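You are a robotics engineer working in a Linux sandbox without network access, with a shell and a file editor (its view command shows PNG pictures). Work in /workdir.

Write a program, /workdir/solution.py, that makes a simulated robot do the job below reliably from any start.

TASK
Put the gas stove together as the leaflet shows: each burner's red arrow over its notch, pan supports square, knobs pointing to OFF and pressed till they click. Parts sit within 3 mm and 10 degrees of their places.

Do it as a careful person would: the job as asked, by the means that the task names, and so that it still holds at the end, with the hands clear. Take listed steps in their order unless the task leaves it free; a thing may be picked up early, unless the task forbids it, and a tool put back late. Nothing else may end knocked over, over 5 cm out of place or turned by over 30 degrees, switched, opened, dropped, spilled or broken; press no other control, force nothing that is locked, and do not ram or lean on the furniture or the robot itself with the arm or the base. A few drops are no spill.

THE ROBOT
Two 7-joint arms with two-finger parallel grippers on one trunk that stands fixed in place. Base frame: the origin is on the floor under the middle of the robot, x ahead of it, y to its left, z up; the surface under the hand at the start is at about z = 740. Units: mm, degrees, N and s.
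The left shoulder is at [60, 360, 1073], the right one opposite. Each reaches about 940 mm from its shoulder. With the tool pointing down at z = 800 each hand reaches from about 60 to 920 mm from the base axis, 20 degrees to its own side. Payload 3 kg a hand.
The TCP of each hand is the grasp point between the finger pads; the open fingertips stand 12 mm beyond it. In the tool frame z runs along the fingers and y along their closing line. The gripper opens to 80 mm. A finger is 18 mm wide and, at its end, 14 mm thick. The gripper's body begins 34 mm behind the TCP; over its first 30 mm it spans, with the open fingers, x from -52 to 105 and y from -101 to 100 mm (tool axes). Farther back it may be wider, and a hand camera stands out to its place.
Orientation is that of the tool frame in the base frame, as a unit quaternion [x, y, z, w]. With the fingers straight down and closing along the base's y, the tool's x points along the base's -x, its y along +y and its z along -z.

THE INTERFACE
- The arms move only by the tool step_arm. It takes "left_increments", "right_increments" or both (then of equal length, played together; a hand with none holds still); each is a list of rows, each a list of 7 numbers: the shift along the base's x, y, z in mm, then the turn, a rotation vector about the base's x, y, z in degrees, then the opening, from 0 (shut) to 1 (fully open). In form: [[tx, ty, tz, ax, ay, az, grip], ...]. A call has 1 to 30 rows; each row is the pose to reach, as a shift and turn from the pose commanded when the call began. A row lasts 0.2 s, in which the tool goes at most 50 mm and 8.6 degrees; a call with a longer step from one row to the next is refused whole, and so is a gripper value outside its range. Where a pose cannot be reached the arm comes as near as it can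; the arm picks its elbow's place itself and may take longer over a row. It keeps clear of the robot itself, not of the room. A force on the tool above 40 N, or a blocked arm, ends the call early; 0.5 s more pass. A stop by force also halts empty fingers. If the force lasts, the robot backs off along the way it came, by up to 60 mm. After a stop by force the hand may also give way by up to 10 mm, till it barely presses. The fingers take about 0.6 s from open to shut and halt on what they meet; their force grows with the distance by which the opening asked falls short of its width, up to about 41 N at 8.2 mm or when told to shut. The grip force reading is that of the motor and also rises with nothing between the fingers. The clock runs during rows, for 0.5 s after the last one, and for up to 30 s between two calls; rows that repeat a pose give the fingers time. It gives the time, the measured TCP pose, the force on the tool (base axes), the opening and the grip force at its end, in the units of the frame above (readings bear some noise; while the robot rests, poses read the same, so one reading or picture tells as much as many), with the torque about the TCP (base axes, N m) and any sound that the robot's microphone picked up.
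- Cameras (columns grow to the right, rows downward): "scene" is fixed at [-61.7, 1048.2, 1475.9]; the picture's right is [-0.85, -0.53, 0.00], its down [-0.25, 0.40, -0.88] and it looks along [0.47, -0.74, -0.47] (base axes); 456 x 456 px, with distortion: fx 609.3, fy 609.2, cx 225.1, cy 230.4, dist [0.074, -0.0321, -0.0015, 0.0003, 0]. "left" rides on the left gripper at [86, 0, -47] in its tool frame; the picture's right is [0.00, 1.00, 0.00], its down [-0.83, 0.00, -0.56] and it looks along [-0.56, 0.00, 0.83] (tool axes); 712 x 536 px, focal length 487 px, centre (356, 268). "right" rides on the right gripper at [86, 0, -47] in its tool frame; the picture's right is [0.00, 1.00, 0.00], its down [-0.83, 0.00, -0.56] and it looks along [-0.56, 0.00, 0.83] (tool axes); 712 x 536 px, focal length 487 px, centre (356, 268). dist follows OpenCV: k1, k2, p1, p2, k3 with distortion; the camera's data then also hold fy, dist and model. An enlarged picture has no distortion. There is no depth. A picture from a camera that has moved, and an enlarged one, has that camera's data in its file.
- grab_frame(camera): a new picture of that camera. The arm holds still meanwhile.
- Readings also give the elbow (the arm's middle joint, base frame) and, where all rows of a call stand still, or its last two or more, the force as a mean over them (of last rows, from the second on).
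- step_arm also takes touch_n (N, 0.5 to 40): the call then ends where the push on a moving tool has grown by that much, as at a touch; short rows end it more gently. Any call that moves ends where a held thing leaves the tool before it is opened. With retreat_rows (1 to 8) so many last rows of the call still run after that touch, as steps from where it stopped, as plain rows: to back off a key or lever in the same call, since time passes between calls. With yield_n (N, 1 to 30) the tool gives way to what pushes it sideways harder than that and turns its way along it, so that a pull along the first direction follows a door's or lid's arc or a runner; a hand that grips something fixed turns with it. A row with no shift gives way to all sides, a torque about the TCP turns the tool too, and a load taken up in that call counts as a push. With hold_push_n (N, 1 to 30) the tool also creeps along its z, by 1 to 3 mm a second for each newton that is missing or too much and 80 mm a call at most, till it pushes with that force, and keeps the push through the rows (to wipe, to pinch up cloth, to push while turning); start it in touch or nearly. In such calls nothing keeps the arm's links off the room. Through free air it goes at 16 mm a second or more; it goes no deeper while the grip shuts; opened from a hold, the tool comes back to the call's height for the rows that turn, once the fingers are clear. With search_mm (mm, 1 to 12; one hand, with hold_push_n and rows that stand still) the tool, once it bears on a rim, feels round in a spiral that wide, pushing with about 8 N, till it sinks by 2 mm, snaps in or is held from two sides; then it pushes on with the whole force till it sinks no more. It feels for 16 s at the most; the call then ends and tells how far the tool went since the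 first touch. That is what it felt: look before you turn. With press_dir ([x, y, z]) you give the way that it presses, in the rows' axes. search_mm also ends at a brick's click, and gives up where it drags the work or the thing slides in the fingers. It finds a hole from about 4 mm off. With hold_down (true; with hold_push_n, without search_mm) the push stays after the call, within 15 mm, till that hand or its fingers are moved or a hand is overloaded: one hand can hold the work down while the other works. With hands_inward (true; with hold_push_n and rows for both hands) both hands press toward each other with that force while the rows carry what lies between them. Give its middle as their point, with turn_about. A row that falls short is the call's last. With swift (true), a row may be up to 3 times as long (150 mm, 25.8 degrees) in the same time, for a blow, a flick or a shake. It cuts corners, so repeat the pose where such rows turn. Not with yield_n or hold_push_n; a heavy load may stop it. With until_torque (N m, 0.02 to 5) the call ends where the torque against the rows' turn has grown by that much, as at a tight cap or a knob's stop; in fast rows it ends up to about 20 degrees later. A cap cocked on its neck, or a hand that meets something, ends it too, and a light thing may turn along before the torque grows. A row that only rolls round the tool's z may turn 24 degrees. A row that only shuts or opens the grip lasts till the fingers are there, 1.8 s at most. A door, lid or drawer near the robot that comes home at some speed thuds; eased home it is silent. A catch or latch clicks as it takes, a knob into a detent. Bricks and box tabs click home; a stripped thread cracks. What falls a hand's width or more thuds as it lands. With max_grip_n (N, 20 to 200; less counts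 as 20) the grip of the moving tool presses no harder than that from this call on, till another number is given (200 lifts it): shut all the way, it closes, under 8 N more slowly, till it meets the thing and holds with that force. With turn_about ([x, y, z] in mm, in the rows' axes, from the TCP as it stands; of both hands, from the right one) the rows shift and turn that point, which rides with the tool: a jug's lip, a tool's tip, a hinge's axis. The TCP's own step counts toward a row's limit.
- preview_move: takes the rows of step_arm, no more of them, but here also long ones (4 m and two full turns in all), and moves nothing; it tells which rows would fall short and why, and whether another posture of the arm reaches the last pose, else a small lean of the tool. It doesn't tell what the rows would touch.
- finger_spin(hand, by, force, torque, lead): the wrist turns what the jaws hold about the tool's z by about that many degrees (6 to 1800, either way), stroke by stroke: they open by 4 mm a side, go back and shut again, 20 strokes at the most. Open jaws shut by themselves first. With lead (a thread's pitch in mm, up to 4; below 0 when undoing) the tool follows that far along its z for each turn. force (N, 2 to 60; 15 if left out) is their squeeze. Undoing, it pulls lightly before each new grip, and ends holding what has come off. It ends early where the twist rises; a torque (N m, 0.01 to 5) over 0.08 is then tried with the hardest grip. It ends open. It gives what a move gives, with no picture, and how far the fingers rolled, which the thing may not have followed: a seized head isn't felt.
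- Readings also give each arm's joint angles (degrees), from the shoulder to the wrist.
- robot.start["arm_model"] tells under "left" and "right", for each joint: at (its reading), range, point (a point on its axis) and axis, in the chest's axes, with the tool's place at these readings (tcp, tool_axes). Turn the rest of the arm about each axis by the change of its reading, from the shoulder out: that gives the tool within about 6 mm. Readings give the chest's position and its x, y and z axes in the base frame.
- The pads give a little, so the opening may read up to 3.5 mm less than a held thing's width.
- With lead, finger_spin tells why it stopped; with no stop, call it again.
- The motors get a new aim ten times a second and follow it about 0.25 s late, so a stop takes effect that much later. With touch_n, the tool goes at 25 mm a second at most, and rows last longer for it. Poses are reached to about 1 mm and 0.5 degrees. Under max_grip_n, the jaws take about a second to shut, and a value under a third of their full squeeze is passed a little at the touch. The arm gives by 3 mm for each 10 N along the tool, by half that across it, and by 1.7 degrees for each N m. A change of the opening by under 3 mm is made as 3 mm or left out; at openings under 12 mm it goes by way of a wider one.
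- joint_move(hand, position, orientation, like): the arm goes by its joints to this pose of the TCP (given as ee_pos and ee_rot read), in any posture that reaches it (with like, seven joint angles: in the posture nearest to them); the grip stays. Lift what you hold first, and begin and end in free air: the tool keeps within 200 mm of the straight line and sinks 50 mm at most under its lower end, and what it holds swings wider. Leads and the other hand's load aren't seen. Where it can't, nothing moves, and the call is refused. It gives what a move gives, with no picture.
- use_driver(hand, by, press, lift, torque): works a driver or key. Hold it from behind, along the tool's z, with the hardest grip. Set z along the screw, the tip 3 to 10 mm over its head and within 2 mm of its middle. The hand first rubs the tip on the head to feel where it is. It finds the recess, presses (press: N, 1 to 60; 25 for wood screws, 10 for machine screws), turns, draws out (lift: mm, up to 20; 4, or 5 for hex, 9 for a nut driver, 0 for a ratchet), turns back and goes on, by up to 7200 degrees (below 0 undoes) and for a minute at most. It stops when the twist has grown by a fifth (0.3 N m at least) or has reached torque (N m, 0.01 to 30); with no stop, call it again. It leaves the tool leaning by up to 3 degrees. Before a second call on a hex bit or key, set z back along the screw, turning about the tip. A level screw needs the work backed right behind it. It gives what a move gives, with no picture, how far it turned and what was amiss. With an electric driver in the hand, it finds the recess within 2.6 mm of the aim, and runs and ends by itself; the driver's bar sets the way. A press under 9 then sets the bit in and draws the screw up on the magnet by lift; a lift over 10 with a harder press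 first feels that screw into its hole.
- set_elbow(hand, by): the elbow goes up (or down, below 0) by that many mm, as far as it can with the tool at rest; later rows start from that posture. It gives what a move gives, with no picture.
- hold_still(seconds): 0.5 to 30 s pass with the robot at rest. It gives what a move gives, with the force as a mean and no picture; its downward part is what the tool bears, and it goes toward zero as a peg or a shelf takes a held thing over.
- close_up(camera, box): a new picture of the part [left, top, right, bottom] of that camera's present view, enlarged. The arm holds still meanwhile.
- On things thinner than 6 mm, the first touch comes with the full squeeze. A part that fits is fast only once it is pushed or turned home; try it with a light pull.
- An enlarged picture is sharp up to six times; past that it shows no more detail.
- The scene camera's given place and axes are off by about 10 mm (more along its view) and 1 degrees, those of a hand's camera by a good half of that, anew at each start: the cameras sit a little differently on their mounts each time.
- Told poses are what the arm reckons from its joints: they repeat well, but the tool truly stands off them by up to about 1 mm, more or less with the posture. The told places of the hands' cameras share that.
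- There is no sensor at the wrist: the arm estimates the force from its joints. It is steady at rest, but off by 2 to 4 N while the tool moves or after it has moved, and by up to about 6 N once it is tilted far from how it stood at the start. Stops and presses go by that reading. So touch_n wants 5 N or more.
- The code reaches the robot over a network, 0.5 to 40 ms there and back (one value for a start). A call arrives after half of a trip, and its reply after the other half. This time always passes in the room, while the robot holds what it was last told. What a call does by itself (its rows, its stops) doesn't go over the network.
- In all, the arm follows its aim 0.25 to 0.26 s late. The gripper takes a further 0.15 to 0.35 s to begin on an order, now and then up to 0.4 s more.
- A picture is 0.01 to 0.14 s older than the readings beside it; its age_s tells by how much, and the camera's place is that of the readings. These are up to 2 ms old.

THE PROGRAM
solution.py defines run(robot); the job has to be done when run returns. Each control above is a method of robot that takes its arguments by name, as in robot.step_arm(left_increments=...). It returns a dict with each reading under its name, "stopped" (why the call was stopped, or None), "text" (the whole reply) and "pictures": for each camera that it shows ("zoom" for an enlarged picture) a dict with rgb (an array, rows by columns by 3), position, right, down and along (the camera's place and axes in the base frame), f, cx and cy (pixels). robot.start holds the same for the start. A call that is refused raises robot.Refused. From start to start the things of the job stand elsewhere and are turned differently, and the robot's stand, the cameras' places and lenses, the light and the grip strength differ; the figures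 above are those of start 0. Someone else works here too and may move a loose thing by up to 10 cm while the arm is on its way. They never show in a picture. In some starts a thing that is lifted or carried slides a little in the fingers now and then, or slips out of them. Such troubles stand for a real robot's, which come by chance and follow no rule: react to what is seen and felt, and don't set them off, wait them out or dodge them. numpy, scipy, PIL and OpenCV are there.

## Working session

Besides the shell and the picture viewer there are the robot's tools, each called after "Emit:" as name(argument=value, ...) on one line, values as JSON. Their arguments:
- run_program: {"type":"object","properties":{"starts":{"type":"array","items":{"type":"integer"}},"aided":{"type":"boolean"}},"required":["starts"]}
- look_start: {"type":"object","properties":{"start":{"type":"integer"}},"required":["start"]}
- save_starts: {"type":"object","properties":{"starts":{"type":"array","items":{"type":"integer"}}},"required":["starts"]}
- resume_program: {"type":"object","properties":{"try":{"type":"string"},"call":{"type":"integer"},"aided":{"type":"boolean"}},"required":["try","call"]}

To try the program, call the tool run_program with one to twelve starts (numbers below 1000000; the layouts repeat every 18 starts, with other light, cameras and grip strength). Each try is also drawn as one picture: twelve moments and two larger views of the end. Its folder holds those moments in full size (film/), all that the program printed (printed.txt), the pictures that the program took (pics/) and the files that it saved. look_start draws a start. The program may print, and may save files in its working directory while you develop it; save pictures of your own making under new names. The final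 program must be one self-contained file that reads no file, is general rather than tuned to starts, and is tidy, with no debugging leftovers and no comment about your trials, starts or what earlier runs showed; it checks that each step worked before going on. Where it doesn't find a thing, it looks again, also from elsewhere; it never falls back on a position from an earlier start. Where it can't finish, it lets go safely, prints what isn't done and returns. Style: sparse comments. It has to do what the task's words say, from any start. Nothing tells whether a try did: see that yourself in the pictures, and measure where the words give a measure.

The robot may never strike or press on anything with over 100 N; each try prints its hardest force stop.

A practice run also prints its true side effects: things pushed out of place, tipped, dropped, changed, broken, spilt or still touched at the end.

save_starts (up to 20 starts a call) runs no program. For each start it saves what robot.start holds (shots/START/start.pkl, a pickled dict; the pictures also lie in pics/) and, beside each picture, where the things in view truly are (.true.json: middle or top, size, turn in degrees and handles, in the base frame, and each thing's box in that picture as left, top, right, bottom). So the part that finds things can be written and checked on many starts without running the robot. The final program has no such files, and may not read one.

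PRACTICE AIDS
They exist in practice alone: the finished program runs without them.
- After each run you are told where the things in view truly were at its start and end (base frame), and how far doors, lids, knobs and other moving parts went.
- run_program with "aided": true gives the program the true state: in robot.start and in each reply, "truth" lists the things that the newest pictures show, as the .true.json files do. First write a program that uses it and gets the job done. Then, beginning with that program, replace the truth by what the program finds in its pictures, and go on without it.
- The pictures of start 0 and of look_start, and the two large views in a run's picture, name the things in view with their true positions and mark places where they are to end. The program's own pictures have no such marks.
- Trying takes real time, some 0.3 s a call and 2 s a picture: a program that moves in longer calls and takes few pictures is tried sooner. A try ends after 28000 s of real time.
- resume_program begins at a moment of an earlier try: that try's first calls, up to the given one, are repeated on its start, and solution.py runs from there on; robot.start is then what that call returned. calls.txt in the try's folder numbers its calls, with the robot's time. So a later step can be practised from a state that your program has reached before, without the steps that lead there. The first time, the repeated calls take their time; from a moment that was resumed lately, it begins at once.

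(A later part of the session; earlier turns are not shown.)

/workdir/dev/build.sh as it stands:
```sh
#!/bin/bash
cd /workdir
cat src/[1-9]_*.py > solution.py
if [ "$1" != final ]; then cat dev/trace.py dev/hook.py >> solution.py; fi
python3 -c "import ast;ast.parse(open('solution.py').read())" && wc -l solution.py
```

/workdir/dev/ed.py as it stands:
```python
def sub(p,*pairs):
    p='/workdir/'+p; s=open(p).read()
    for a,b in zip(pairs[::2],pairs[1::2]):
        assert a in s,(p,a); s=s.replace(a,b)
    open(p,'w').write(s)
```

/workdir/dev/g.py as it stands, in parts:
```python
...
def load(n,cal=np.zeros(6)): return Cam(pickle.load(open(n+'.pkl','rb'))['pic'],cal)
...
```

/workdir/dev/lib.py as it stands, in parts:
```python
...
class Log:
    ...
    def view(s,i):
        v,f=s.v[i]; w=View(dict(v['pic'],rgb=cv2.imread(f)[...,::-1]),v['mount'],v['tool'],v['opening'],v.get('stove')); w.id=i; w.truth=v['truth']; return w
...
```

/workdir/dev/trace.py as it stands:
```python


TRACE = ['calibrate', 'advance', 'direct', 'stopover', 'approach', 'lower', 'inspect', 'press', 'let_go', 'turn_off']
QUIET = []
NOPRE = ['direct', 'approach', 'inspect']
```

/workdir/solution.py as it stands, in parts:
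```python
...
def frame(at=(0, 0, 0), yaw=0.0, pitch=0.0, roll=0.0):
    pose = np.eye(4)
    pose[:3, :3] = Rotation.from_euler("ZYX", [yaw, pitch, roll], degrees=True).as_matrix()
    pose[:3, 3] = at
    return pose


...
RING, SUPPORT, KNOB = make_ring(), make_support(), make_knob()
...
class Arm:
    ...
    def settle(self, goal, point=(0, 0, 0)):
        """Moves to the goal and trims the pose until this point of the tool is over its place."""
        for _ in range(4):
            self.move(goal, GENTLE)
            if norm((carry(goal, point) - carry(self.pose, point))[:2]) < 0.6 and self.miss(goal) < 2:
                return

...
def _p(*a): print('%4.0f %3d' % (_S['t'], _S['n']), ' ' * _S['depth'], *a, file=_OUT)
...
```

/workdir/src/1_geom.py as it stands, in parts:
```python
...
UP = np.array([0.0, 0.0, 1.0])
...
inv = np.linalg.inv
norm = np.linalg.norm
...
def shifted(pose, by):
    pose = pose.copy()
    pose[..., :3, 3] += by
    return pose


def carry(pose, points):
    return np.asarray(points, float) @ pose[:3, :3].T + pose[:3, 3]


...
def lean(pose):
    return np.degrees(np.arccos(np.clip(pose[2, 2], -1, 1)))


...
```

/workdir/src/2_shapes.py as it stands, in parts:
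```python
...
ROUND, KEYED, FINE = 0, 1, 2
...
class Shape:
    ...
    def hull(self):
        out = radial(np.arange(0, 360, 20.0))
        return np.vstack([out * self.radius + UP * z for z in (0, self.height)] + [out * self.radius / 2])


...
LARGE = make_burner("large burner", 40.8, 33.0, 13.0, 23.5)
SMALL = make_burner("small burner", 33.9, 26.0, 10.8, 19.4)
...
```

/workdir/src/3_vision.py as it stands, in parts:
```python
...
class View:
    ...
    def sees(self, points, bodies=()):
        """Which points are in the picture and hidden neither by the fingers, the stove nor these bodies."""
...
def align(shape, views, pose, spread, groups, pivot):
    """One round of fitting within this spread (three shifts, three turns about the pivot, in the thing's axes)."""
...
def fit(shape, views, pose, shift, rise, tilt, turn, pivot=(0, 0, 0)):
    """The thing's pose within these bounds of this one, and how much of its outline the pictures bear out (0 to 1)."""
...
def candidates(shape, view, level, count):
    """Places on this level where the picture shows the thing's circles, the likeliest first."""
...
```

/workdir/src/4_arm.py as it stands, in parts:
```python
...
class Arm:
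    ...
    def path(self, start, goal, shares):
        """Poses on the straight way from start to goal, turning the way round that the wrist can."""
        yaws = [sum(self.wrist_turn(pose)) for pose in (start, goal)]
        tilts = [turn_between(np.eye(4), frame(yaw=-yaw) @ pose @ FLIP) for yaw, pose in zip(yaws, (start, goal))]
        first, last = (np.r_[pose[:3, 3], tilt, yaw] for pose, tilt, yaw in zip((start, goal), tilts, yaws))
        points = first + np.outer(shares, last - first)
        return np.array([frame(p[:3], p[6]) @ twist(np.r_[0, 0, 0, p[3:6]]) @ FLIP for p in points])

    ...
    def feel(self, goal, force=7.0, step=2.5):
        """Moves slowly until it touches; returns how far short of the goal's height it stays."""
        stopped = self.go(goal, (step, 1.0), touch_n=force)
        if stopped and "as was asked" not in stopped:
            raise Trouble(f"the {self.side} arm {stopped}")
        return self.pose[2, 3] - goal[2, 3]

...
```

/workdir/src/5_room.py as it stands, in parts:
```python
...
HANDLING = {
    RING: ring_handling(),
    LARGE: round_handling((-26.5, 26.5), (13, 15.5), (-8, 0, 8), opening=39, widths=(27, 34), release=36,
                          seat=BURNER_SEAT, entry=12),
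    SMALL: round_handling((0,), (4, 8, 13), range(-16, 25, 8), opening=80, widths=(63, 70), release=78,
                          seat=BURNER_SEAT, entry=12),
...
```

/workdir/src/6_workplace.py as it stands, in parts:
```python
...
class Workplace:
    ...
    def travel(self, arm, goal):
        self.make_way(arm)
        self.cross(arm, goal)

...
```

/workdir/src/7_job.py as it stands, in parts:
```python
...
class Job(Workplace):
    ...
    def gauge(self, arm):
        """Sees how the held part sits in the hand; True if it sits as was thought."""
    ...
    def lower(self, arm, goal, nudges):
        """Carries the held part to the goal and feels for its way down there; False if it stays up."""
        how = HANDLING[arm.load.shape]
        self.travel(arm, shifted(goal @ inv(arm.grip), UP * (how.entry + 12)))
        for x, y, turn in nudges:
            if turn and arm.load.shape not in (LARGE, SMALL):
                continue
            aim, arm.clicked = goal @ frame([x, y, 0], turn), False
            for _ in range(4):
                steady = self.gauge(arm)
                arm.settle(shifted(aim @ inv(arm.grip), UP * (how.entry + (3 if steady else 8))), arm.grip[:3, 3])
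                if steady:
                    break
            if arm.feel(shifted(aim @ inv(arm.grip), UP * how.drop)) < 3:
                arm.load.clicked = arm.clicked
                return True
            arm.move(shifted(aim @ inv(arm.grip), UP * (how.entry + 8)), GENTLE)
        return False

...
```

```bash
cd /workdir; ls runs/028_start70; sed -n '213,216p;222,224p' runs/028_start70/calls.txt | cut -c1-400; echo; grep -h "feel short" runs/02[678]_start*/trace.txt | grep touch | awk '{print $5}' | sort -n | tr '\n' ' '; echo; grep -h -B1 "feel short.*touch" runs/02[678]_start*/trace.txt | grep -v "^--" | paste - - | grep -v "shut 0.0" | cut -c1-230
```

```text
calls.txt
film
film.png
log.pkl
pics
printed.txt
solution.py
trace.txt
213 276.8 s step_arm
214 277.9 s step_arm
215 279.7 s step_arm
216 281.1 s step_arm
222 285.4 s step_arm
223 287.6 s step_arm
224 289.1 s step_arm

0.8 1.9 2.5 2.5 3.2 3.2 3.2 3.2 3.3 3.3 3.4 3.4 3.4 3.4 3.5 3.5 3.5 3.5 3.5 3.5 3.6 3.6 3.6 3.7 3.7 3.7 3.8 3.8 3.8 3.8 3.8 3.8 3.9 3.9 3.9 3.9 3.9 3.9 4.0 4.0 4.0 4.0 4.0 4.0 4.0 4.1 4.1 4.1 4.1 4.1 4.1 4.2 4.3 4.4 4.4 4.4 4.5 4.5 4.5 4.6 4.6 4.6 4.6 4.7 4.8 4.9 4.9 5.0 5.0 5.6 5.6 5.7 5.7 8.2 8.4 8.7 9.9 10.1 10.4 12.5 12.7 12.7 13.2 
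 296 237    fit small burner (V237) [722.8 -228.5 835.7 y-179.1 l0.5] 0.74 c0.00 err [-0.1  0.6  1.7] y10 tl2	 300 240    feel short 4.8 lat [0.2 0. ] F [0.5, -3.1, 2.3] touch q [-2, 38, 15, 104, -27, 34, -124]
 308 248    fit small burner (V248) [723.6 -228.8 836.4 y179.6 l0.4] 0.69 c0.00 err [-0.5  0.2 -0.6] y11 tl1	 311 250    feel short 4.1 lat [-0.1  0.4] F [-1.9, -0.2, 0.4] touch q [2, 37, 10, 106, -34, 30, -119]
 316 256    fit small burner (V256) [723.3 -228.7 835.9 y-175.9 l0.3] 0.72 c0.00 err [0.3 0.3 0.9] y10 tl0	 320 258    feel short 5.7 lat [0.4 1. ] F [-1.4, -1.4, 2.9] touch q [4, 36, 8, 108, -40, 24, -117]
 322 261    fit small burner (V261) [722.5 -228.6 835.9 y-175.9 l0.3] 0.72 c0.00 err [-0.5  0.5 -0.1] y10 tl0	 326 263    feel short 5.6 lat [0.  0.3] F [-1.4, -1.6, 2.8] touch q [6, 36, 6, 107, -38, 27, -109]
 329 266    fit small burner (V266) [723.1 -228.9 836.3 y175.9 l0.1] 0.70 c0.00 err [0.1 0.1 0.3] y10 tl0	 332 268    feel short 10.4 lat [0.8 0.4] F [-0.1, 0.2, 1.4] touch q [5, 35, 7, 109, -40, 25, -112]
 334 271    fit small burner (V271) [719.4 -228.9 835.3 y179.7 l0.4] 0.73 c0.00 err [-0.5  0.2  0.3] y10 tl0	 337 273    feel short 12.5 lat [0.6 0.2] F [-2.0, -1.0, 2.2] touch q [4, 35, 7, 107, -40, 26, -113]
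 339 276    fit small burner (V276) [725.6 -228.3 835.9 y179.8 l0.5] 0.71 c0.00 err [-0.3  0.7  0.9] y10 tl0	 343 279    feel short 5.6 lat [-0.1  2.3] F [0.4, 1.8, 0.6] touch q [5, 36, 7, 108, -40, 25, -112]
 346 282    fit small burner (V282) [723.7 -233.6 836.2 y179.7 l0.5] 0.71 c0.00 err [-0.2  0.3  0.2] y10 tl1	 349 284    feel short 10.1 lat [ 0.3 -1.2] F [-1.8, -2.8, 0.6] touch q [5, 35, 7, 108, -41, 25, -112]
 534 414    fit knob (V414) [545.2 -283.4 831.9 y0.4 l0.2] 0.73 c0.70 err [ 0.2 -0.5  1.9] y0 tl2	 537 416    feel short 2.5 lat [ 0.4 -0.3] F [0.7, -0.6, 1.7] touch q [-41, 25, 48, 138, -58, 32, -74]
 219 174   approach -> True	 224 177   feel short 12.7 lat [0.2 0.7] F [0.3, 0.8, 3.2] touch q [26, 37, 21, 118, -43, 30, -86]
 314 236    fit small burner (V236) [672.6 -277.4 835.4 y179.9 l0.3] 0.89 c0.46 err [0.5 0.5 1.4] y-0 tl1	 318 238    feel short 1.9 lat [0.3 0. ] F [-1.5, -0.3, 2.4] touch q [-11, 36, 19, 104, -9, 50, 32]
 448 333    fit knob (V333) [544.9 -116.8 835.0 y0.2 l1.4] 0.76 c0.06 err [-0.1 -0.1  0. ] y0 tl1	 453 336    feel short 0.8 lat [0.1 0. ] F [1.3, 0.6, 2.2] touch q [64, 45, -26, 93, 34, 51, 52]
 316 246    fit small burner (V246) [672.9 -228.4 836.0 y-179.7 l0.2] 0.70 c0.00 	 321 249    feel short 2.5 lat [0.  0.1] F [1.1, -0.5, 3.0] touch q [43, 36, -31, 113, 28, 33, 4]
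 274 211    fit large burner (V211) [673.3 -122.6 835.1 y-179.4 l0.4] 0.53 c-0.01 	 280 215    feel short 9.9 lat [ 0.4 -0.4] F [1.2, 0.2, -2.5] touch q [-2, 35, 24, 107, -26, 42, -113]
 284 221    fit large burner (V221) [673.1 -122.3 835.4 y-179.0 l0.6] 0.67 c-0.01 	 288 223    feel short 4.0 lat [0.5 0.7] F [0.5, 2.3, -3.4] touch q [-1, 35, 23, 107, -25, 41, -111]
 290 226    fit large burner (V226) [672.6 -122.8 834.9 y-179.1 l0.7] 0.72 c0.00 	 294 228    feel short 3.2 lat [0.7 0.2] F [-1.2, 2.2, -3.2] touch q [-2, 36, 24, 107, -25, 41, -114]
 297 231    fit large burner (V231) [672.9 -122.7 835.2 y-175.3 l0.6] 0.82 c0.00 	 302 234    feel short 8.4 lat [0.5 0.3] F [2.4, 1.6, -4.6] touch q [-1, 34, 23, 108, -24, 41, -106]
 304 237    fit large burner (V237) [673.6 -122.2 835.6 y176.1 l0.0] 0.83 c0.00 	 310 241    feel short 3.6 lat [ 1.5 -0.5] F [3.5, 1.5, -2.4] touch q [-2, 35, 23, 108, -25, 40, -109]
 312 244    fit large burner (V244) [668.2 -121.5 834.9 y-179.9 l1.1] 0.81 c0.00 	 315 246    feel short 13.2 lat [-1.1  0.2] F [0.1, -0.3, -4.4] touch q [-2, 34, 23, 108, -25, 42, -109]
 323 254    fit large burner (V254) [672.4 -126.7 831.7 y-179.7 l0.6] 0.80 c0.00 	 327 257    feel short 12.7 lat [-0.2 -0.8] F [1.3, -3.2, -1.0] touch q [-2, 34, 24, 108, -25, 41, -109]
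 329 260    fit large burner (V260) [672.7 -118.8 835.1 y-180.0 l0.6] 0.82 c0.00 	 336 265    feel short 8.2 lat [ 0.4 -0.4] F [-0.4, 1.3, -1.1] touch q [-3, 35, 25, 107, -26, 41, -117]
 338 268    fit large burner (V268) [673.2 -122.4 835.6 y-172.0 l0.4] 0.82 c0.00 	 346 273    feel short 8.7 lat [0.2 0.4] F [0.3, 0.6, -2.9] touch q [0, 34, 22, 108, -24, 42, -102]
```

```bash
cd /workdir; cat > /tmp/e4.py <<'EOF'
import sys; sys.path.insert(0,'dev')
from ed import sub
sub('src/7_job.py',
'''        how = HANDLING[arm.load.shape]
        self.travel(arm, shifted(goal @ inv(arm.grip), UP * (how.entry + 12)))
        for x, y, turn in nudges:
            if turn and arm.load.shape not in (LARGE, SMALL):
''','''        how, keyed = HANDLING[arm.load.shape], arm.load.shape in (LARGE, SMALL)
        self.travel(arm, shifted(goal @ inv(arm.grip), UP * (how.entry + 12)))
        for x, y, turn in nudges:
            if turn and not keyed:
''',
'''            if arm.feel(shifted(aim @ inv(arm.grip), UP * how.drop)) < 3:
                arm.load.clicked = arm.clicked
''','''            bottom = shifted(aim @ inv(arm.grip), UP * how.drop)
            short = arm.feel(bottom)
            if keyed and 3 <= short < how.entry - 1:
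                short = arm.feel(shifted(bottom, -UP), force=14)
            if short < 3:
                arm.load.clicked = arm.clicked
''')
EOF
python3 /tmp/e4.py; dev/build.sh; grep -h -A1 -E "fit (large|small) burner \(V[0-9]+\)" runs/02[678]_start*/trace.txt | grep "feel short" | awk '{print $5}' | sort -n | tr '\n' ' '
```

```text
1398 solution.py
0.1 0.4 0.5 0.5 0.5 0.6 0.6 0.6 0.7 0.7 0.7 0.7 0.7 0.7 0.7 0.7 0.8 0.8 0.8 0.8 0.8 0.8 0.8 0.9 0.9 0.9 0.9 0.9 0.9 0.9 0.9 0.9 0.9 0.9 1.0 1.0 1.0 1.0 1.0 1.0 1.0 1.0 1.0 1.0 1.0 1.1 1.1 1.1 1.1 1.1 1.2 1.2 1.2 1.2 1.2 1.4 1.4 1.5 1.5 1.6 1.6 1.7 1.7 1.8 1.8 1.8 1.9 1.9 2.0 2.3 2.5 2.9 3.1 3.2 3.6 4.0 4.1 4.8 5.6 5.6 5.7 8.2 8.4 8.7 9.9 10.1 10.4 12.5 12.7 13.2 
```

Emit:
run_program(starts=[70,6], aided=true)

```text
start 70: the program ran to its end; ended at 635 s after 503 calls; force stops 0; side effects: none; picture: runs/029_start70/film.png
truly, at the start (base frame, mm): burner drip ring middle [475.0, 219.0, 746.0], turned -144.0 degrees; large brass burner middle [427.0, -26.0, 754.0], turned 108.0 degrees; pan support middle [734.0, 194.0, 765.0], turned 52.0 degrees; burner drip ring middle [496.0, -724.0, 746.0], turned 21.0 degrees; small brass burner middle [405.0, -469.0, 754.0], turned -32.0 degrees; pan support middle [750.0, -692.0, 765.0], turned -54.0 degrees; gas knob middle [410.0, -210.0, 752.0], turned 80.0 degrees; gas knob middle [469.0, -289.0, 752.0], turned 107.0 degrees; gas stove middle [652.0, -250.0, 784.0], turned -90.0 degrees
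truly, at the end (base frame, mm): burner drip ring middle [673.0, -122.0, 814.0], turned -175.0 degrees; large brass burner middle [673.0, -122.0, 830.0], turned -90.0 degrees; pan support middle [673.0, -121.0, 836.0], turned 90.0 degrees; burner drip ring middle [674.0, -379.0, 814.0], turned 21.0 degrees; small brass burner middle [674.0, -378.0, 830.0], turned -90.0 degrees; pan support middle [673.0, -378.0, 836.0], turned -90.0 degrees; gas knob middle [545.0, -217.0, 822.0], turned -89.0 degrees; gas knob middle [545.0, -283.0, 822.0], turned -90.0 degrees; gas stove middle [652.0, -250.0, 784.0], turned -90.0 degrees
large burner: it slipped from the right hand
knob: it slipped from the left hand

start 6: the program ran to its end; ended at 550 s after 438 calls; force stops 0; side effects: none; picture: runs/029_start6/film.png
truly, at the start (base frame, mm): burner drip ring middle [511.0, 311.0, 746.0], turned -78.0 degrees; large brass burner middle [485.0, 108.0, 754.0], turned -57.0 degrees; pan support middle [746.0, 304.0, 765.0], turned -120.0 degrees; burner drip ring middle [532.0, -543.0, 746.0], turned -36.0 degrees; small brass burner middle [477.0, -305.0, 754.0], turned 111.0 degrees; pan support middle [753.0, -551.0, 765.0], turned -3.0 degrees; gas knob middle [476.0, -8.0, 752.0], turned 142.0 degrees; gas knob middle [476.0, -116.0, 752.0], turned 105.0 degrees; gas stove middle [702.0, -100.0, 784.0], turned -90.0 degrees
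truly, at the end (base frame, mm): burner drip ring middle [723.0, 28.0, 814.0], turned -48.0 degrees; large brass burner middle [722.0, 28.0, 830.0], turned -90.0 degrees; pan support middle [723.0, 27.0, 836.0], turned -90.0 degrees; burner drip ring middle [722.0, -228.0, 814.0], turned -36.0 degrees; small brass burner middle [723.0, -229.0, 830.0], turned -90.0 degrees; pan support middle [723.0, -228.0, 836.0], turned 0.0 degrees; gas knob middle [595.0, -133.0, 822.0], turned -89.0 degrees; gas knob middle [595.0, -67.0, 822.0], turned -90.0 degrees; gas stove middle [702.0, -100.0, 784.0], turned -90.0 degrees
```

```bash
cd /workdir; for s in 70 6; do grep -E "burner|feel short|STOP|cal |socket" runs/029_start$s/trace.txt | awk '/advance large burner/{f=1} /advance pan/{f=0} f || /cal |socket/' | grep -v "advance\|direct\|(V[0-9]* V" | cut -c1-170; echo; done
```

```text
  28  22   cal [0.84, 1.88, -0.53, 0.48, 0.45, -0.09] [545.3 -250.0 808.3 y0.0 l0.0] 0.04 4
  30  26   cal [0.92, 1.89, -0.59, 0.48, 0.43, -0.05] [545.2 -250.0 808.3 y-0.0 l0.0] 0.06 5
  33  30   cal [0.91, 1.92, -0.66, 0.49, 0.43, 0.08] [545.2 -250.0 808.3 y-0.1 l0.0] 0.06 6
  36  34   fit socket (V34) [673.4 -122.4 808.0 y-0.1 l0.0] 0.76  
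  57  51   cal [-0.96, -3.5, 10.24, 0.06, -0.35, -0.44] [545.3 -250.2 808.6 y0.0 l0.0] 0.05 4
  60  55   cal [-0.92, -3.65, 10.4, 0.03, -0.36, -0.4] [545.3 -250.2 808.4 y-0.0 l0.0] 0.06 5
  63  59   cal [-0.91, -3.66, 10.43, 0.03, -0.36, -0.31] [545.3 -250.2 808.4 y-0.1 l0.0] 0.06 6
  67  63   fit socket (V63) [673.6 -122.3 807.8 y-0.1 l0.0] 0.75  
  70  67   fit socket (V67) [673.6 -378.4 808.1 y-0.1 l0.0] 0.79  
 205 164    fit large burner (V164) [427.5 -26.2 740.4 y18.2 l0.1] 0.87 c0.47 err [ 0.5 -0.2  0.4] y0 tl0
 214 170   feel short 0.5 lat [ 0.6 -0.6] F [0.9, 1.7, -1.8]  q [53, 30, -8, 131, 13, 20, 56]
 216 172   STOP stopped in row 6 (right hand): the held thing left the tool; the commanded pose is now the measured one [437.6, -1.8, 811.0] 79.9 0.0 6
 227 179    fit large burner (V179) [433.3 4.0 740.3 y4.1 l0.0] 0.92 c0.37 err [-0.7 -0.   0.3] y0 tl0
 240 190    fit large burner (V190) [433.9 3.9 740.4 y4.2 l0.1] 0.86 c0.47 err [-0.1 -0.2  0.4] y0 tl0
 250 196   feel short 0.8 lat [ 0.4 -0.3] F [0.2, -0.2, 0.3]  q [53, 32, -8, 126, 12, 22, 82]
 265 204    fit large burner (V204) [672.6 -122.1 838.6 y178.7 l1.9] 0.80 c0.00 err [-0.2 -0.6  2.6] y-0 tl0
 270 209    fit large burner (V209) [674.2 -122.4 835.6 y179.3 l0.3] 0.81 c0.00 err [0.3 0.6 1.6] y-1 tl2
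 273 211    feel short 2.4 lat [0.1 0.5] F [-0.5, 0.3, 2.9]  q [10, 33, 12, 108, -12, 40, -103]
 299 228    fit small burner (V228) [405.8 -469.6 740.2 y-122.0 l0.0] 0.85 c0.46 err [ 0.8 -0.6  0.2] y-0 tl0
 310 236   feel short -0.6 lat [-0.6  0.3] F [0.6, 1.9, 0.0]  q [-14, 18, -3, 155, 3, 15, -7]
 320 243    fit small burner (V243) [673.1 -379.0 842.1 y179.5 l2.0] 0.93 c0.00 err [0.1 0.4 2.1] y1 tl0
 322 246    fit small burner (V246) [673.4 -378.6 836.7 y179.9 l1.0] 0.95 c0.00 err [-0.6 -0.4  2.7] y-0 tl2
 326 248    feel short 3.0 lat [-0.2  0.5] F [-0.2, 0.9, -3.7] touch q [-2, 32, -2, 110, 16, 43, 54]
 357 272   feel short 0.1 lat [ 0.4 -0.4] F [-0.1, -1.7, 2.2]  q [16, 55, -11, 76, 23, 58, -133]
 370 281    feel short 0.3 lat [-0.1  0.5] F [-1.1, -2.7, 1.4]  q [44, 48, -13, 80, 27, 48, -72]
 396 302   feel short 0.4 lat [ 0.7 -0.5] F [1.0, 2.4, 1.0]  q [-32, 55, 2, 78, 15, 44, -77]
 409 311    feel short 0.5 lat [-0.1 -0.4] F [0.7, 2.6, -0.7]  q [2, 20, -3, 132, 6, 15, -6]
 437 340   feel short 0.1 lat [0.2 0.1] F [-0.2, -1.2, 2.4]  q [80, 51, -23, 95, 16, 39, -86]
 442 343    STOP stopped in row 3 (left hand): the held thing left the tool; the commanded pose is now the measured one [411.4, -210.2, 836.3] 0.0 22.1 3
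 461 359   feel short 0.5 lat [-0.3 -0.2] F [-0.1, -4.1, 2.5]  q [91, 57, -37, 93, 45, 46, 26]
 482 372    feel short 1.8 lat [0.3 0.2] F [-0.7, -0.8, 4.9]  q [59, 54, -12, 73, 11, 53, -135]
 500 386    feel short 3.5 lat [ 0.4 -0.2] F [-0.1, -2.4, 8.0]  q [72, 58, -34, 70, 32, 61, -9]
 532 418   feel short 0.9 lat [-0.4 -0.3] F [0.9, -1.5, 1.6]  q [74, 62, -20, 76, 9, 34, 46]
 545 428    feel short 0.5 lat [0.3 0.1] F [1.3, -2.4, 2.1]  q [87, 55, -32, 94, 16, 39, 84]
 564 441   feel short -0.9 lat [0.2 0.5] F [0.8, 2.2, -1.7]  q [16, 21, 5, 148, 0, 18, 11]
 583 454    feel short 0.4 lat [0.1 0.2] F [-1.1, 2.0, -1.5]  q [-1, 16, 9, 140, -23, 22, -100]
 600 468    feel short 3.8 lat [ 0.8 -0. ] F [-0.6, 0.8, 0.7] touch q [7, 14, 2, 139, -1, 27, -5]

  27  22   cal [-0.64, 1.59, -3.11, -0.54, -0.56, -0.33] [594.7 -99.7 807.4 y-0.1 l0.0] 0.04 4
  30  26   cal [-0.67, 1.56, -3.04, -0.54, -0.55, -0.35] [594.7 -99.7 807.4 y-0.0 l0.0] 0.04 5
  32  30   cal [-0.64, 1.51, -2.92, -0.55, -0.56, -0.5] [594.7 -99.7 807.4 y0.1 l0.0] 0.05 6
  36  34   fit socket (V34) [722.8 27.9 807.1 y0.1 l0.0] 0.75  
  59  51   cal [-7.56, -0.13, -4.46, -0.32, 0.13, 0.13] [595.2 -99.9 808.3 y-0.2 l0.0] 0.10 4
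  62  55   cal [-7.63, -0.04, -4.51, -0.3, 0.14, 0.07] [595.2 -99.8 808.4 y-0.1 l0.0] 0.10 5
  65  59   cal [-7.67, -0.06, -4.59, -0.32, 0.16, -0.06] [595.2 -99.8 808.3 y0.0 l0.0] 0.10 6
  68  63   fit socket (V63) [723.3 28.3 808.1 y0.0 l0.0] 0.76  
  72  67   fit socket (V67) [723.1 -227.9 808.1 y0.0 l0.0] 0.72  
 197 162    fit large burner (V162) [484.7 107.8 739.7 y-146.9 l0.0] 0.88 c0.42 err [-0.3 -0.2 -0.3] y0 tl0
 205 167   feel short 0.4 lat [-0.2 -0.5] F [1.1, -2.3, 1.4]  q [21, 27, 5, 137, -9, 16, 17]
 214 174    fit large burner (V174) [724.0 28.5 838.3 y179.1 l0.4] 0.86 c0.44 err [ 0.1  0.6 -0.7] y0 tl0
 218 178    fit large burner (V178) [722.5 28.3 834.5 y-179.8 l0.2] 0.86 c0.43 err [-0.5  0.3 -0.5] y0 tl0
 221 180    feel short 0.6 lat [0.  0.5] F [1.8, 1.1, 0.7]  q [17, 53, 11, 73, -11, 55, -19]
 239 196    fit small burner (V196) [477.8 -305.3 740.1 y20.7 l0.0] 0.86 c0.45 err [ 0.8 -0.3  0.1] y-0 tl0
 247 201   feel short 1.0 lat [0.4 0.3] F [-0.6, -1.6, 1.0]  q [3, 23, 4, 145, 2, 20, 13]
 262 209    fit small burner (V209) [723.7 -227.9 839.5 y179.5 l0.6] 0.85 c0.00 err [0.8 1.  1.5] y-0 tl1
 264 212    fit small burner (V212) [722.9 -227.9 835.6 y179.9 l0.2] 0.84 c0.00 err [0.9 0.2 0.6] y-0 tl0
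 267 214    feel short 0.6 lat [ 0.4 -0. ] F [-0.5, -1.0, 0.1]  q [-7, 40, 21, 102, -31, 38, -118]
 295 235   feel short 0.6 lat [0.4 0.1] F [1.9, -1.3, 1.7]  q [0, 39, 3, 112, 11, 19, -38]
 308 244    feel short 0.7 lat [ 0.  -0.2] F [2.1, 0.0, -2.7]  q [38, 38, -10, 101, -2, 31, 32]
 334 265   feel short 0.1 lat [0.3 0.1] F [-0.6, -1.2, -1.4]  q [-12, 42, -4, 105, 14, 21, -25]
 348 275    feel short 0.7 lat [ 0.8 -0.9] F [-1.4, -1.1, -2.3]  q [19, 28, -7, 119, 2, 21, 12]
 372 297   feel short -0.4 lat [0.1 0.1] F [-2.4, 0.3, 0.2]  q [28, 27, 2, 138, -3, 14, 18]
 391 307    feel short 0.8 lat [0.1 0.2] F [-2.8, 0.1, 4.6]  q [2, 34, 27, 114, -26, 36, -134]
 417 323    feel short 4.7 lat [0.2 0.1] F [0.2, -0.2, 0.1] touch q [35, 40, 4, 95, -4, 46, -4]
 450 355   feel short 0.2 lat [ 0.2 -0.7] F [-1.6, 0.5, -1.4]  q [13, 36, 24, 124, -34, 26, 52]
 470 368    feel short 1.1 lat [ 0.3 -0.1] F [-1.6, 1.4, 3.3]  q [-26, 42, 50, 117, -45, 45, -87]
 492 384    feel short -0.3 lat [-0.2  0.1] F [-2.1, 0.5, 0.7]  q [2, 29, 20, 120, -18, 34, 79]
 512 400    feel short 4.0 lat [-0.   0.3] F [-1.0, -0.7, 1.5] touch q [-10, 30, 34, 120, -26, 38, 11]
```

```bash
cd /workdir; cat > /tmp/e5.py <<'EOF'
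import sys; sys.path.insert(0,'dev')
from ed import sub
sub('src/7_job.py',
'''            if keyed and 3 <= short < how.entry - 1:
                short = arm.feel(shifted(bottom, -UP), force=14)
            if short < 3:
''','''            if keyed and 4 <= short < how.entry - 1:
                short = arm.feel(bottom, force=12)
            if short < (4 if keyed else 3):
''')
EOF
python3 /tmp/e5.py; cat > dev/sab.py <<'EOF'

_SAB = {}
_lower = Job.lower
def _lower2(self, arm, goal, nudges):
    sh = arm.load.shape; n = _SAB[sh] = _SAB.get(sh, 0) + 1
    if n == 1 and sh is not KNOB and len(nudges) > 1:
        off = {RING: frame([9, 9, 0]), SUPPORT: frame([0, 0, 0], 14), LARGE: frame(yaw=12), SMALL: frame(yaw=-25)}[sh]
        _p('SABOTAGE', sh.name)
        goal = goal @ off
        how = HANDLING[sh]
        self.travel(arm, shifted(goal @ inv(arm.grip), UP * (how.entry + 12)))
        self.gauge(arm)
        arm.settle(shifted(goal @ inv(arm.grip), UP * (how.entry + 3)), arm.grip[:3, 3])
        arm.feel(shifted(goal @ inv(arm.grip), UP * how.drop))
        return True
    return _lower(self, arm, goal, nudges)
Job.lower = _lower2
EOF
dev/build.sh; cat dev/sab.py >> solution.py
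```

```text
1398 solution.py
```

Emit:
run_program(starts=[0,3,9,13], aided=true)

```text
start 0: the program ran to its end; ended at 674 s after 526 calls; force stops 0; side effects: none; picture: runs/030_start0/film.png
truly, at the start (base frame, mm): burner drip ring middle [537.0, 312.0, 746.0], turned 48.0 degrees; large brass burner middle [421.0, 36.0, 754.0], turned -175.0 degrees; pan support middle [802.0, 285.0, 765.0], turned 158.0 degrees; burner drip ring middle [501.0, -533.0, 746.0], turned 46.0 degrees; small brass burner middle [429.0, -334.0, 754.0], turned -79.0 degrees; pan support middle [806.0, -512.0, 765.0], turned -77.0 degrees; gas knob middle [445.0, -168.0, 752.0], turned 60.0 degrees; gas knob middle [466.0, -80.0, 752.0], turned 124.0 degrees; gas stove middle [652.0, -150.0, 784.0], turned -90.0 degrees; stove leaflet middle [937.0, -125.0, 873.0], turned -94.0 degrees
truly, at the end (base frame, mm): burner drip ring middle [673.0, -24.0, 814.0], turned 46.0 degrees; large brass burner middle [673.0, -22.0, 830.0], turned -89.0 degrees; pan support middle [673.0, -22.0, 836.0], turned 180.0 degrees; burner drip ring middle [673.0, -277.0, 814.0], turned 47.0 degrees; small brass burner middle [673.0, -278.0, 830.0], turned -90.0 degrees; pan support middle [672.0, -278.0, 836.0], turned -90.0 degrees; gas knob middle [545.0, -183.0, 822.0], turned -90.0 degrees; gas knob middle [545.0, -117.0, 822.0], turned -91.0 degrees; gas stove middle [652.0, -150.0, 784.0], turned -90.0 degrees; stove leaflet middle [937.0, -125.0, 873.0], turned -94.0 degrees
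pan support: it slipped from the left hand
pan support: it slipped from the right hand

start 3: the program ran to its end; ended at 1011 s after 808 calls; force stops 0; side effects: none; picture: runs/030_start3/film.png
truly, at the start (base frame, mm): burner drip ring middle [572.0, 285.0, 746.0], turned 123.0 degrees; large brass burner middle [497.0, 61.0, 754.0], turned -161.0 degrees; pan support middle [864.0, 332.0, 765.0], turned 76.0 degrees; burner drip ring middle [590.0, -600.0, 746.0], turned 89.0 degrees; small brass burner middle [467.0, -257.0, 754.0], turned 167.0 degrees; pan support middle [845.0, -483.0, 765.0], turned -133.0 degrees; gas knob middle [550.0, -133.0, 752.0], turned 173.0 degrees; gas knob middle [559.0, -225.0, 752.0], turned -8.0 degrees; gas stove middle [752.0, -100.0, 784.0], turned -90.0 degrees
truly, at the end (base frame, mm): burner drip ring middle [841.0, 136.0, 814.0], turned 113.0 degrees; large brass burner middle [497.0, 61.0, 754.0], turned -161.0 degrees; pan support middle [864.0, 332.0, 765.0], turned 76.0 degrees; burner drip ring middle [770.0, 28.0, 821.0], turned 28.0 degrees; small brass burner middle [467.0, -257.0, 754.0], turned 167.0 degrees; pan support middle [845.0, -483.0, 765.0], turned -133.0 degrees; gas knob middle [550.0, -133.0, 752.0], turned 173.0 degrees; gas knob middle [559.0, -225.0, 752.0], turned -8.0 degrees; gas stove middle [751.0, -100.0, 784.0], turned -90.0 degrees
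drip ring: no way was found to bring a drip ring to its place
drip ring: the drip ring would not go down
drip ring: the drip ring would not go down
drip ring: the drip ring would not go down
drip ring: the drip ring would not go down
a drip ring could not be fitted
not done: the left drip ring
not done: the right drip ring
not done: the left large burner
not done: the right small burner
not done: the left pan support
not done: the right pan support
not done: the left knob
not done: the right knob

start 9: the program ran to its end; ended at 1224 s after 949 calls; force stops 0; side effects: none; picture: runs/030_start9/film.png
truly, at the start (base frame, mm): burner drip ring middle [566.0, 303.0, 746.0], turned -79.0 degrees; large brass burner middle [514.0, 91.0, 754.0], turned 52.0 degrees; pan support middle [784.0, 274.0, 765.0], turned 59.0 degrees; burner drip ring middle [673.0, -520.0, 746.0], turned -64.0 degrees; small brass burner middle [513.0, -300.0, 754.0], turned 171.0 degrees; pan support middle [912.0, -546.0, 765.0], turned 24.0 degrees; gas knob middle [557.0, -158.0, 752.0], turned 27.0 degrees; gas knob middle [522.0, -54.0, 752.0], turned 66.0 degrees; gas stove middle [752.0, -100.0, 784.0], turned -90.0 degrees
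truly, at the end (base frame, mm): burner drip ring middle [811.0, 180.0, 809.0], turned -77.0 degrees; large brass burner middle [514.0, 91.0, 754.0], turned 52.0 degrees; pan support middle [784.0, 274.0, 765.0], turned 59.0 degrees; burner drip ring middle [773.0, 27.0, 814.0], turned -65.0 degrees; small brass burner middle [513.0, -300.0, 754.0], turned 171.0 degrees; pan support middle [912.0, -546.0, 765.0], turned 24.0 degrees; gas knob middle [557.0, -158.0, 752.0], turned 27.0 degrees; gas knob middle [522.0, -54.0, 752.0], turned 66.0 degrees; gas stove middle [752.0, -100.0, 784.0], turned -90.0 degrees
drip ring: it slipped from the left hand
no loose drip ring was found
not done: the right drip ring
not done: the left large burner
not done: the right small burner
not done: the left pan support
not done: the right pan support
not done: the left knob
not done: the right knob

start 13: the program ran to its end; ended at 674 s after 523 calls; force stops 0; side effects: none; picture: runs/030_start13/film.png
truly, at the start (base frame, mm): burner drip ring middle [601.0, 237.0, 746.0], turned -64.0 degrees; large brass burner middle [473.0, 44.0, 754.0], turned 106.0 degrees; pan support middle [822.0, 224.0, 765.0], turned -9.0 degrees; burner drip ring middle [616.0, -557.0, 746.0], turned 38.0 degrees; small brass burner middle [472.0, -356.0, 754.0], turned 92.0 degrees; pan support middle [910.0, -546.0, 765.0], turned -145.0 degrees; gas knob middle [503.0, -97.0, 752.0], turned -56.0 degrees; gas knob middle [463.0, -164.0, 752.0], turned 22.0 degrees; gas stove middle [702.0, -150.0, 784.0], turned -90.0 degrees
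truly, at the end (base frame, mm): burner drip ring middle [722.0, -22.0, 814.0], turned -83.0 degrees; large brass burner middle [723.0, -22.0, 830.0], turned -90.0 degrees; pan support middle [724.0, -22.0, 836.0], turned 0.0 degrees; burner drip ring middle [722.0, -279.0, 814.0], turned 38.0 degrees; small brass burner middle [724.0, -278.0, 830.0], turned -90.0 degrees; pan support middle [723.0, -279.0, 836.0], turned -90.0 degrees; gas knob middle [595.0, -183.0, 822.0], turned -90.0 degrees; gas knob middle [595.0, -117.0, 822.0], turned -89.0 degrees; gas stove middle [702.0, -150.0, 784.0], turned -90.0 degrees
large burner: the fingers met something above the large burner
```

```bash
cd /workdir; awk '$1>=100 && $1<=330' runs/030_start3/trace.txt | grep -v "WRIST\|agree\|preview" | cut -c1-170 | head -42; echo; awk '$1>=100' runs/030_start9/trace.txt | grep -v "WRIST\|agree\|preview" | cut -c1-170 | head -48
```

```text
 104  93    fit drip ring (V93) [572.4 285.6 739.2 y-0.1 l0.1] 0.78  err [ 0.4  0.6 -0.8] y0 tl0
 109  96    fit drip ring (V93 V96) [572.3 285.4 739.4 y-0.1 l0.2] 0.77  err [ 0.3  0.4 -0.6] y0 tl0
 109  96   approach -> True
 113  98   feel short 0.3 lat [0.2 0. ] F [-0.9, -0.2, 1.6]  q [-1, 30, 1, 132, -2, 17, 1]
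 114  99   shut 6.3 34.8
 116 100   SABOTAGE drip ring
 123 105   fit drip ring (V105) [783.9 36.1 841.8 y0.2 l1.7] 0.72  err [ 0.8 -0.7 -0.2] y0 tl2
 128 108   feel short 2.3 lat [0.2 1.1] F [-2.5, -0.1, 5.7]  q [-5, 57, 26, 76, 17, 46, -4]
 133 111  advance drip ring 1
 137 113   direct -> plan(6.3 right drip ring[782.8 37.5 811.2 y-0.2 l0.7] pick<707.4 38.0 827.7 y90 p1 r0> end<692.8 28.4 823.2 y90 p0 r-35>)
 144 117    fit drip ring (V117) [783.0 36.8 823.9 y-0.8 l13.0] 0.77  err [ 0.  -0.3 -0.3] y0 tl13
 144 117   approach -> False
 144 117  advance drip ring 1
 144 117   stopover drip ring[783.0 36.8 823.9 y-1.7 l13.0] 1
 150 121   fit small burner (V121) [467.3 -257.2 740.2 y77.0 l0.0] 0.95 c0.36 err [ 0.3 -0.2  0.2] y-0 tl0
 150 121   fit pan support (V121) [845.7 -484.6 740.5 y-42.8 l0.0] 0.92 c0.80 err [ 0.7 -1.6  1. ] y0 tl0
 150 121   fit knob (V121) [559.8 -225.6 740.1 y83.3 l0.0] 0.68 c1.38 err [ 0.8 -0.6  0.1] y1 tl0
 150 121   fit knob (V121) [551.0 -133.4 740.2 y-98.1 l0.0] 0.67 c1.33 err [ 1.1 -0.4  0.2] y-1 tl0
 150 121   fit knob (V121) [462.8 -255.9 740.3 y-175.5 l0.0] 0.45 c0.29 err [-96.2 -30.9   0.3] y103 tl0
 156 125   fit drip ring (V125) [589.9 -600.8 739.3 y-0.1 l0.0] 0.58  err [-0.1 -0.8 -0.7] y0 tl0
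 170 134   fit large burner (V134) [497.1 61.1 739.7 y109.1 l0.0] 0.94 c0.33 err [ 0.1  0.1 -0.3] y0 tl0
 179 142   fit pan support (V142) [864.2 332.2 739.2 y-14.5 l0.0] 0.82 c0.66 err [ 0.1  0.1 -0.3] y-1 tl0
 274 219  advance drip ring 1

 100  88  fit pan support (V88) [784.8 273.4 738.4 y-30.6 l0.0] 0.83 c0.68 err [ 0.8 -0.7 -1.1] y0 tl0
 100  88  advance drip ring 1
 100  89   direct -> plan(10.4 left drip ring[566.1 303.5 740.1 y-0.1 l0.0] pick<566.2 379.0 756.3 y-0 p-0 r0> end<773.3 107.7 822.4 y0 p0 r-35>)
 105  93    fit drip ring (V93) [566.3 302.7 739.4 y-0.1 l0.1] 0.83  err [ 0.3 -0.3 -0.6] y0 tl0
 111  96    fit drip ring (V93 V96) [566.3 302.7 739.4 y-0.1 l0.1] 0.56  err [ 8.3 88.7 -0.6] y0 tl0
 114 100    fit drip ring (V100) [557.8 213.8 738.9 y-0.1 l0.0] 0.84  err [-0.2 -0.2 -1.1] y0 tl0
 114 100   approach -> False
 114 100  advance drip ring 1
 114 101   direct -> plan(9.5 left drip ring[557.8 213.8 738.9 y-0.1 l0.0] pick<557.9 289.3 755.1 y-0 p-0 r-0> end<773.3 107.7 822.4 y0 p0 r-35>)
 118 104    fit drip ring (V104) [557.7 213.8 739.4 y-0.1 l0.1] 0.82  err [-0.3 -0.2 -0.6] y0 tl0
 123 107    fit drip ring (V104 V107) [557.7 213.8 739.6 y-0.1 l0.2] 0.81  err [-0.3 -0.3 -0.4] y0 tl0
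 123 107   approach -> True
 126 109   feel short 0.6 lat [0.1 0.2] F [0.9, -1.6, 0.5]  q [5, 29, 2, 134, -3, 17, 10]
 128 110   shut 5.9 24.1
 131 111   SABOTAGE drip ring
 137 116   fit drip ring (V116) [783.8 35.3 839.7 y0.9 l1.2] 0.77  err [ 0.7 -1.6 -0.3] y0 tl1
 140 118   feel short 1.2 lat [-0.4  0.1] F [0.6, -0.1, 0.3]  q [-7, 58, 28, 77, 14, 46, -2]
 145 121  advance drip ring 1
 150 123   direct -> plan(6.2 right drip ring[782.0 36.4 809.3 y0.2 l0.7] pick<706.7 36.3 826.1 y90 p1 r0> end<692.4 29.0 822.6 y90 p-0 r-35>)
 156 127    fit drip ring (V127) [781.9 44.2 813.1 y0.2 l9.3] 0.37  err [  1.6   7.9 -11. ] y0 tl13
 173 140    fit drip ring (V140) [781.9 275.8 739.8 y-0.1 l0.0] 0.43  err [  0.9 238.8 -84.2] y0 tl13
 310 247   approach -> False
 310 247  advance drip ring 1
 329 264   fit drip ring (V264) [782.0 276.0 739.8 y-0.1 l0.0] 0.46  err [  1.  239.  -84.2] y0 tl13
 434 350   direct -> plan(17.4 right drip ring[671.6 -519.5 739.1 y-0.1 l0.0] pick<596.1 -519.4 755.3 y90 p0 r0> end<692.4 29.0 822.6 y90 p-0 r-35>)
 441 353    fit drip ring (V353) [672.9 -519.0 738.9 y-0.1 l0.1] 0.84  err [-0.1  1.  -1.1] y0 tl0
 446 356    fit drip ring (V353 V356) [672.9 -519.1 739.4 y-0.1 l0.5] 0.79  err [-0.   0.9 -0.6] y0 tl0
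 446 356   approach -> True
 450 358   feel short 0.3 lat [-0.3  0.3] F [-0.5, -0.6, -0.3]  q [-37, 37, 18, 121, -27, 26, -88]
 451 359   shut 7.4 23.9
 454 360   lower right [772.7 28.9 807.5 y-0.1 l0.0] ..
 462 365    fit drip ring (V365) [774.0 33.1 838.6 y3.4 l0.3] 0.76  err [-0.1  1.1  0.6] y0 tl0
 464 368    fit drip ring (V368) [773.2 28.8 835.6 y0.1 l0.0] 0.77  err [1.2 0.8 1.6] y0 tl0
 468 370    feel short 0.6 lat [0.  0.5] F [-1.3, -1.0, -1.3]  q [73, 58, -43, 98, 30, 12, -61]
 468 370   lower -> True
 472 373  advance drip ring 1
 613 486    fit drip ring (V482 V486) [772.3 27.6 812.5 y-0.4 l3.9] 0.75  err [ 0.2  0.2 -0.5] y0 tl4
 623 494    fit drip ring (V482 V486 V490 V494) [772.3 27.6 812.6 y-0.4 l3.8] 0.73  err [ 0.2  0.2 -0.4] y0 tl4
 623 494   inspect -> False
 623 494  advance drip ring 1
 760 599   direct -> plan(2.6 left drip ring[772.3 27.6 812.6 y-0.4 l3.8] pick<752.8 99.5 833.0 y15 p-2 r3> end<752.5 105.0 822.4 y15 p0 r-35>)
 766 603    fit drip ring (V603) [772.6 27.6 812.6 y-0.4 l3.9] 0.77  err [ 0.5  0.2 -0.4] y0 tl4
 766 603    fit knob (V603) [1100.8 -15.4 740.4 y55.2 l0.0] 0.37 c0.01 err [543.8 142.6   0.5] y-62 tl0
 770 606    fit drip ring (V603 V606) [772.6 27.5 812.6 y-0.4 l3.9] 0.74  err [ 0.5  0.1 -0.4] y0 tl4
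 770 606   approach -> True
 774 608   feel short 0.2 lat [ 0.3 -0.6] F [-1.1, -1.1, -0.8]  q [2, 56, 28, 74, -32, 58, 52]
 775 609   shut 6.2 24.2
 778 610   STOP stopped in row 11 (left hand): the held thing left the tool; the commanded pose is now the measured one [751.3, 104.7, 920.1] 0.0 10.8 11
```

```bash
cd /workdir; cat > /tmp/sl.py <<'EOF'
import glob,re
import numpy as np
out=[]
for d in sorted(glob.glob('runs/0*_start*/trace.txt')):
    n=int(d.split('/')[1][:3])
    if 16<=n<=25 or n<8: continue
    shut=None; part=None; feel=None
    for l in open(d):
        w=l.split()
        if len(w)<3: continue
        if w[2]=='advance': part=' '.join(w[3:5])
        if w[2]=='shut': shut=(float(w[0]),int(w[1]))
        m=re.search(r'pick<(\S+) (\S+) (\S+)',l)
        if m: pick=np.array(list(map(float,m.groups())))
        if 'left the tool' in l and shut:
            p=np.array(eval(re.search(r'\[[^\]]*\]',l).group(0)))
            out.append('%s %s dt%.0f c%d xy%.0f up%.0f'%(d.split('/')[1].replace('_start','.'),part.split()[0],float(w[0])-shut[0],int(w[1])-shut[1],np.linalg.norm((p-pick)[:2]),p[2]-pick[2]))
print(len(out)); print(' | '.join(out))
EOF
python3 /tmp/sl.py; ls -d runs/0{08,09,10,11,12,13,14,15,26,27,28,29,30}_start* | wc -l
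```

```text
31
013.20 large dt1 c1 xy1 up42 | 013.24 knob dt2 c1 xy0 up38 | 013.24 knob dt1 c1 xy1 up36 | 013.24 knob dt2 c1 xy1 up38 | 013.24 knob dt2 c1 xy1 up38 | 013.24 knob dt1 c1 xy2 up40 | 013.24 knob dt1 c1 xy2 up37 | 013.24 knob dt2 c1 xy1 up36 | 013.24 knob dt1 c1 xy1 up37 | 013.6 drip dt1 c1 xy3 up50 | 014.24 pan dt4 c3 xy98 up121 | 014.24 pan dt2 c1 xy1 up44 | 014.34 small dt2 c1 xy1 up46 | 014.5 drip dt3 c1 xy3 up84 | 014.5 drip dt3 c1 xy4 up82 | 015.43 large dt3 c2 xy1 up107 | 026.14 drip dt1 c1 xy2 up53 | 026.14 drip dt2 c1 xy4 up86 | 026.20 drip dt6 c3 xy220 up106 | 026.20 pan dt1 c1 xy1 up42 | 026.24 small dt2 c1 xy1 up45 | 026.24 pan dt1 c1 xy1 up43 | 026.6 large dt2 c1 xy1 up45 | 027.55 drip dt2 c1 xy2 up31 | 028.62 drip dt1 c1 xy3 up51 | 028.70 drip dt2 c1 xy4 up80 | 029.70 large dt2 c1 xy1 up46 | 029.70 knob dt4 c2 xy2 up76 | 030.0 pan dt2 c1 xy1 up41 | 030.0 pan dt2 c1 xy0 up44 | 030.9 drip dt3 c1 xy5 up87
97
```

```bash
cd /workdir/dev; cat > t10.py <<'EOF'
from lib import *
KEY={RING:'ring',SUPPORT:'support',LARGE:'large',SMALL:'small',KNOB:'knob'}
def leaning(view,shape,table=740):
    out=[]
    for level in table+np.array([20,50,75,95]):
        for guess in candidates(shape,view,level,3):
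            g=guess
            for b in ((10,14,18),(6,8,10)):
                g,_=align(shape,[view],g,[b[0],b[0],b[1],b[2],b[2],0],[ROUND],np.zeros(3))
            p,s=fit(shape,[view],g,3,3,4,180)
            out.append((s,p,guess))
    return sorted(out,key=lambda o:-o[0])
if __name__=='__main__':
  for run in ('30.9','30.3'):
    L=Log(run); n=0
    for i in sorted(L.v):
        v=L.view(i)
        T=[t for t in v.truth or [] if 'ring' in t['name'] and t['tilt']>3]
        if not T or v.opening<10: continue
        t=T[0]; c=np.array(t['centre'])
        share=v.sees(carry(frame(c),RING.hull())).mean()
        if share<.6: continue
        t0=time.time(); R=leaning(v,RING)
        print(run,i,c,t['tilt'],'share %.2f'%share,'%.0fs'%(time.time()-t0),['%.2f d%.0f l%.0f'%(s,norm(carry(p,UP*6)-c),lean(p)) for s,p,g in R[:4]])
        n+=1
        if n>7: break
EOF
python3 t10.py
```

```text
30.9 132 [781.  37. 830.] 13 share 1.00 4s ['0.73 d1 l13', '0.73 d1 l13', '0.30 d256 l11', '0.27 d192 l1']
30.9 136 [781.  37. 830.] 13 share 1.00 4s ['0.71 d1 l13', '0.71 d1 l13', '0.30 d252 l11', '0.28 d245 l16']
30.9 145 [781.  37. 830.] 13 share 0.63 3s ['0.70 d574 l0', '0.69 d2 l13', '0.49 d556 l7', '0.40 d540 l11']
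30.9 172 [781.  37. 830.] 13 share 1.00 3s ['0.75 d1 l13', '0.75 d1 l13', '0.40 d245 l6', '0.29 d372 l6']
30.9 176 [781.  37. 830.] 13 share 0.91 3s ['0.70 d1 l13', '0.70 d1 l13', '0.35 d343 l15', '0.22 d184 l5']
30.9 212 [781.  37. 830.] 13 share 1.00 3s ['0.76 d1 l13', '0.76 d1 l13', '0.35 d251 l12', '0.35 d282 l3']
30.9 216 [781.  37. 830.] 13 share 1.00 3s ['0.78 d1 l13', '0.78 d1 l13', '0.31 d216 l14', '0.29 d248 l9']
30.9 276 [781.  37. 830.] 13 share 1.00 3s ['0.72 d1 l13', '0.72 d1 l13', '0.42 d313 l14', '0.31 d255 l10']
30.3 117 [784.  38. 830.] 13 share 0.78 2s ['0.77 d0 l13', '0.77 d0 l13', '0.32 d248 l7', '0.31 d214 l13']
30.3 146 [784.  38. 830.] 13 share 0.93 3s ['0.71 d1 l13', '0.71 d1 l13', '0.38 d289 l10', '0.37 d309 l8']
30.3 151 [784.  38. 830.] 13 share 0.74 4s ['0.71 d1 l13', '0.33 d316 l10', '0.33 d253 l13', '0.31 d236 l17']
30.3 180 [784.  38. 830.] 13 share 0.81 3s ['0.68 d0 l13', '0.68 d0 l13', '0.33 d306 l8', '0.28 d261 l12']
30.3 214 [784.  38. 830.] 13 share 0.96 4s ['0.78 d1 l13', '0.78 d1 l13', '0.29 d264 l31', '0.28 d220 l22']
30.3 248 [784.  38. 830.] 13 share 0.93 4s ['0.71 d1 l13', '0.71 d1 l13', '0.36 d311 l8', '0.35 d289 l11']
30.3 253 [784.  38. 830.] 13 share 0.78 4s ['0.70 d2 l13', '0.32 d252 l13', '0.31 d232 l22', '0.31 d42 l3']
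30.3 282 [784.  38. 830.] 13 share 0.81 3s ['0.67 d0 l13', '0.67 d0 l13', '0.32 d304 l7', '0.29 d259 l12']
```

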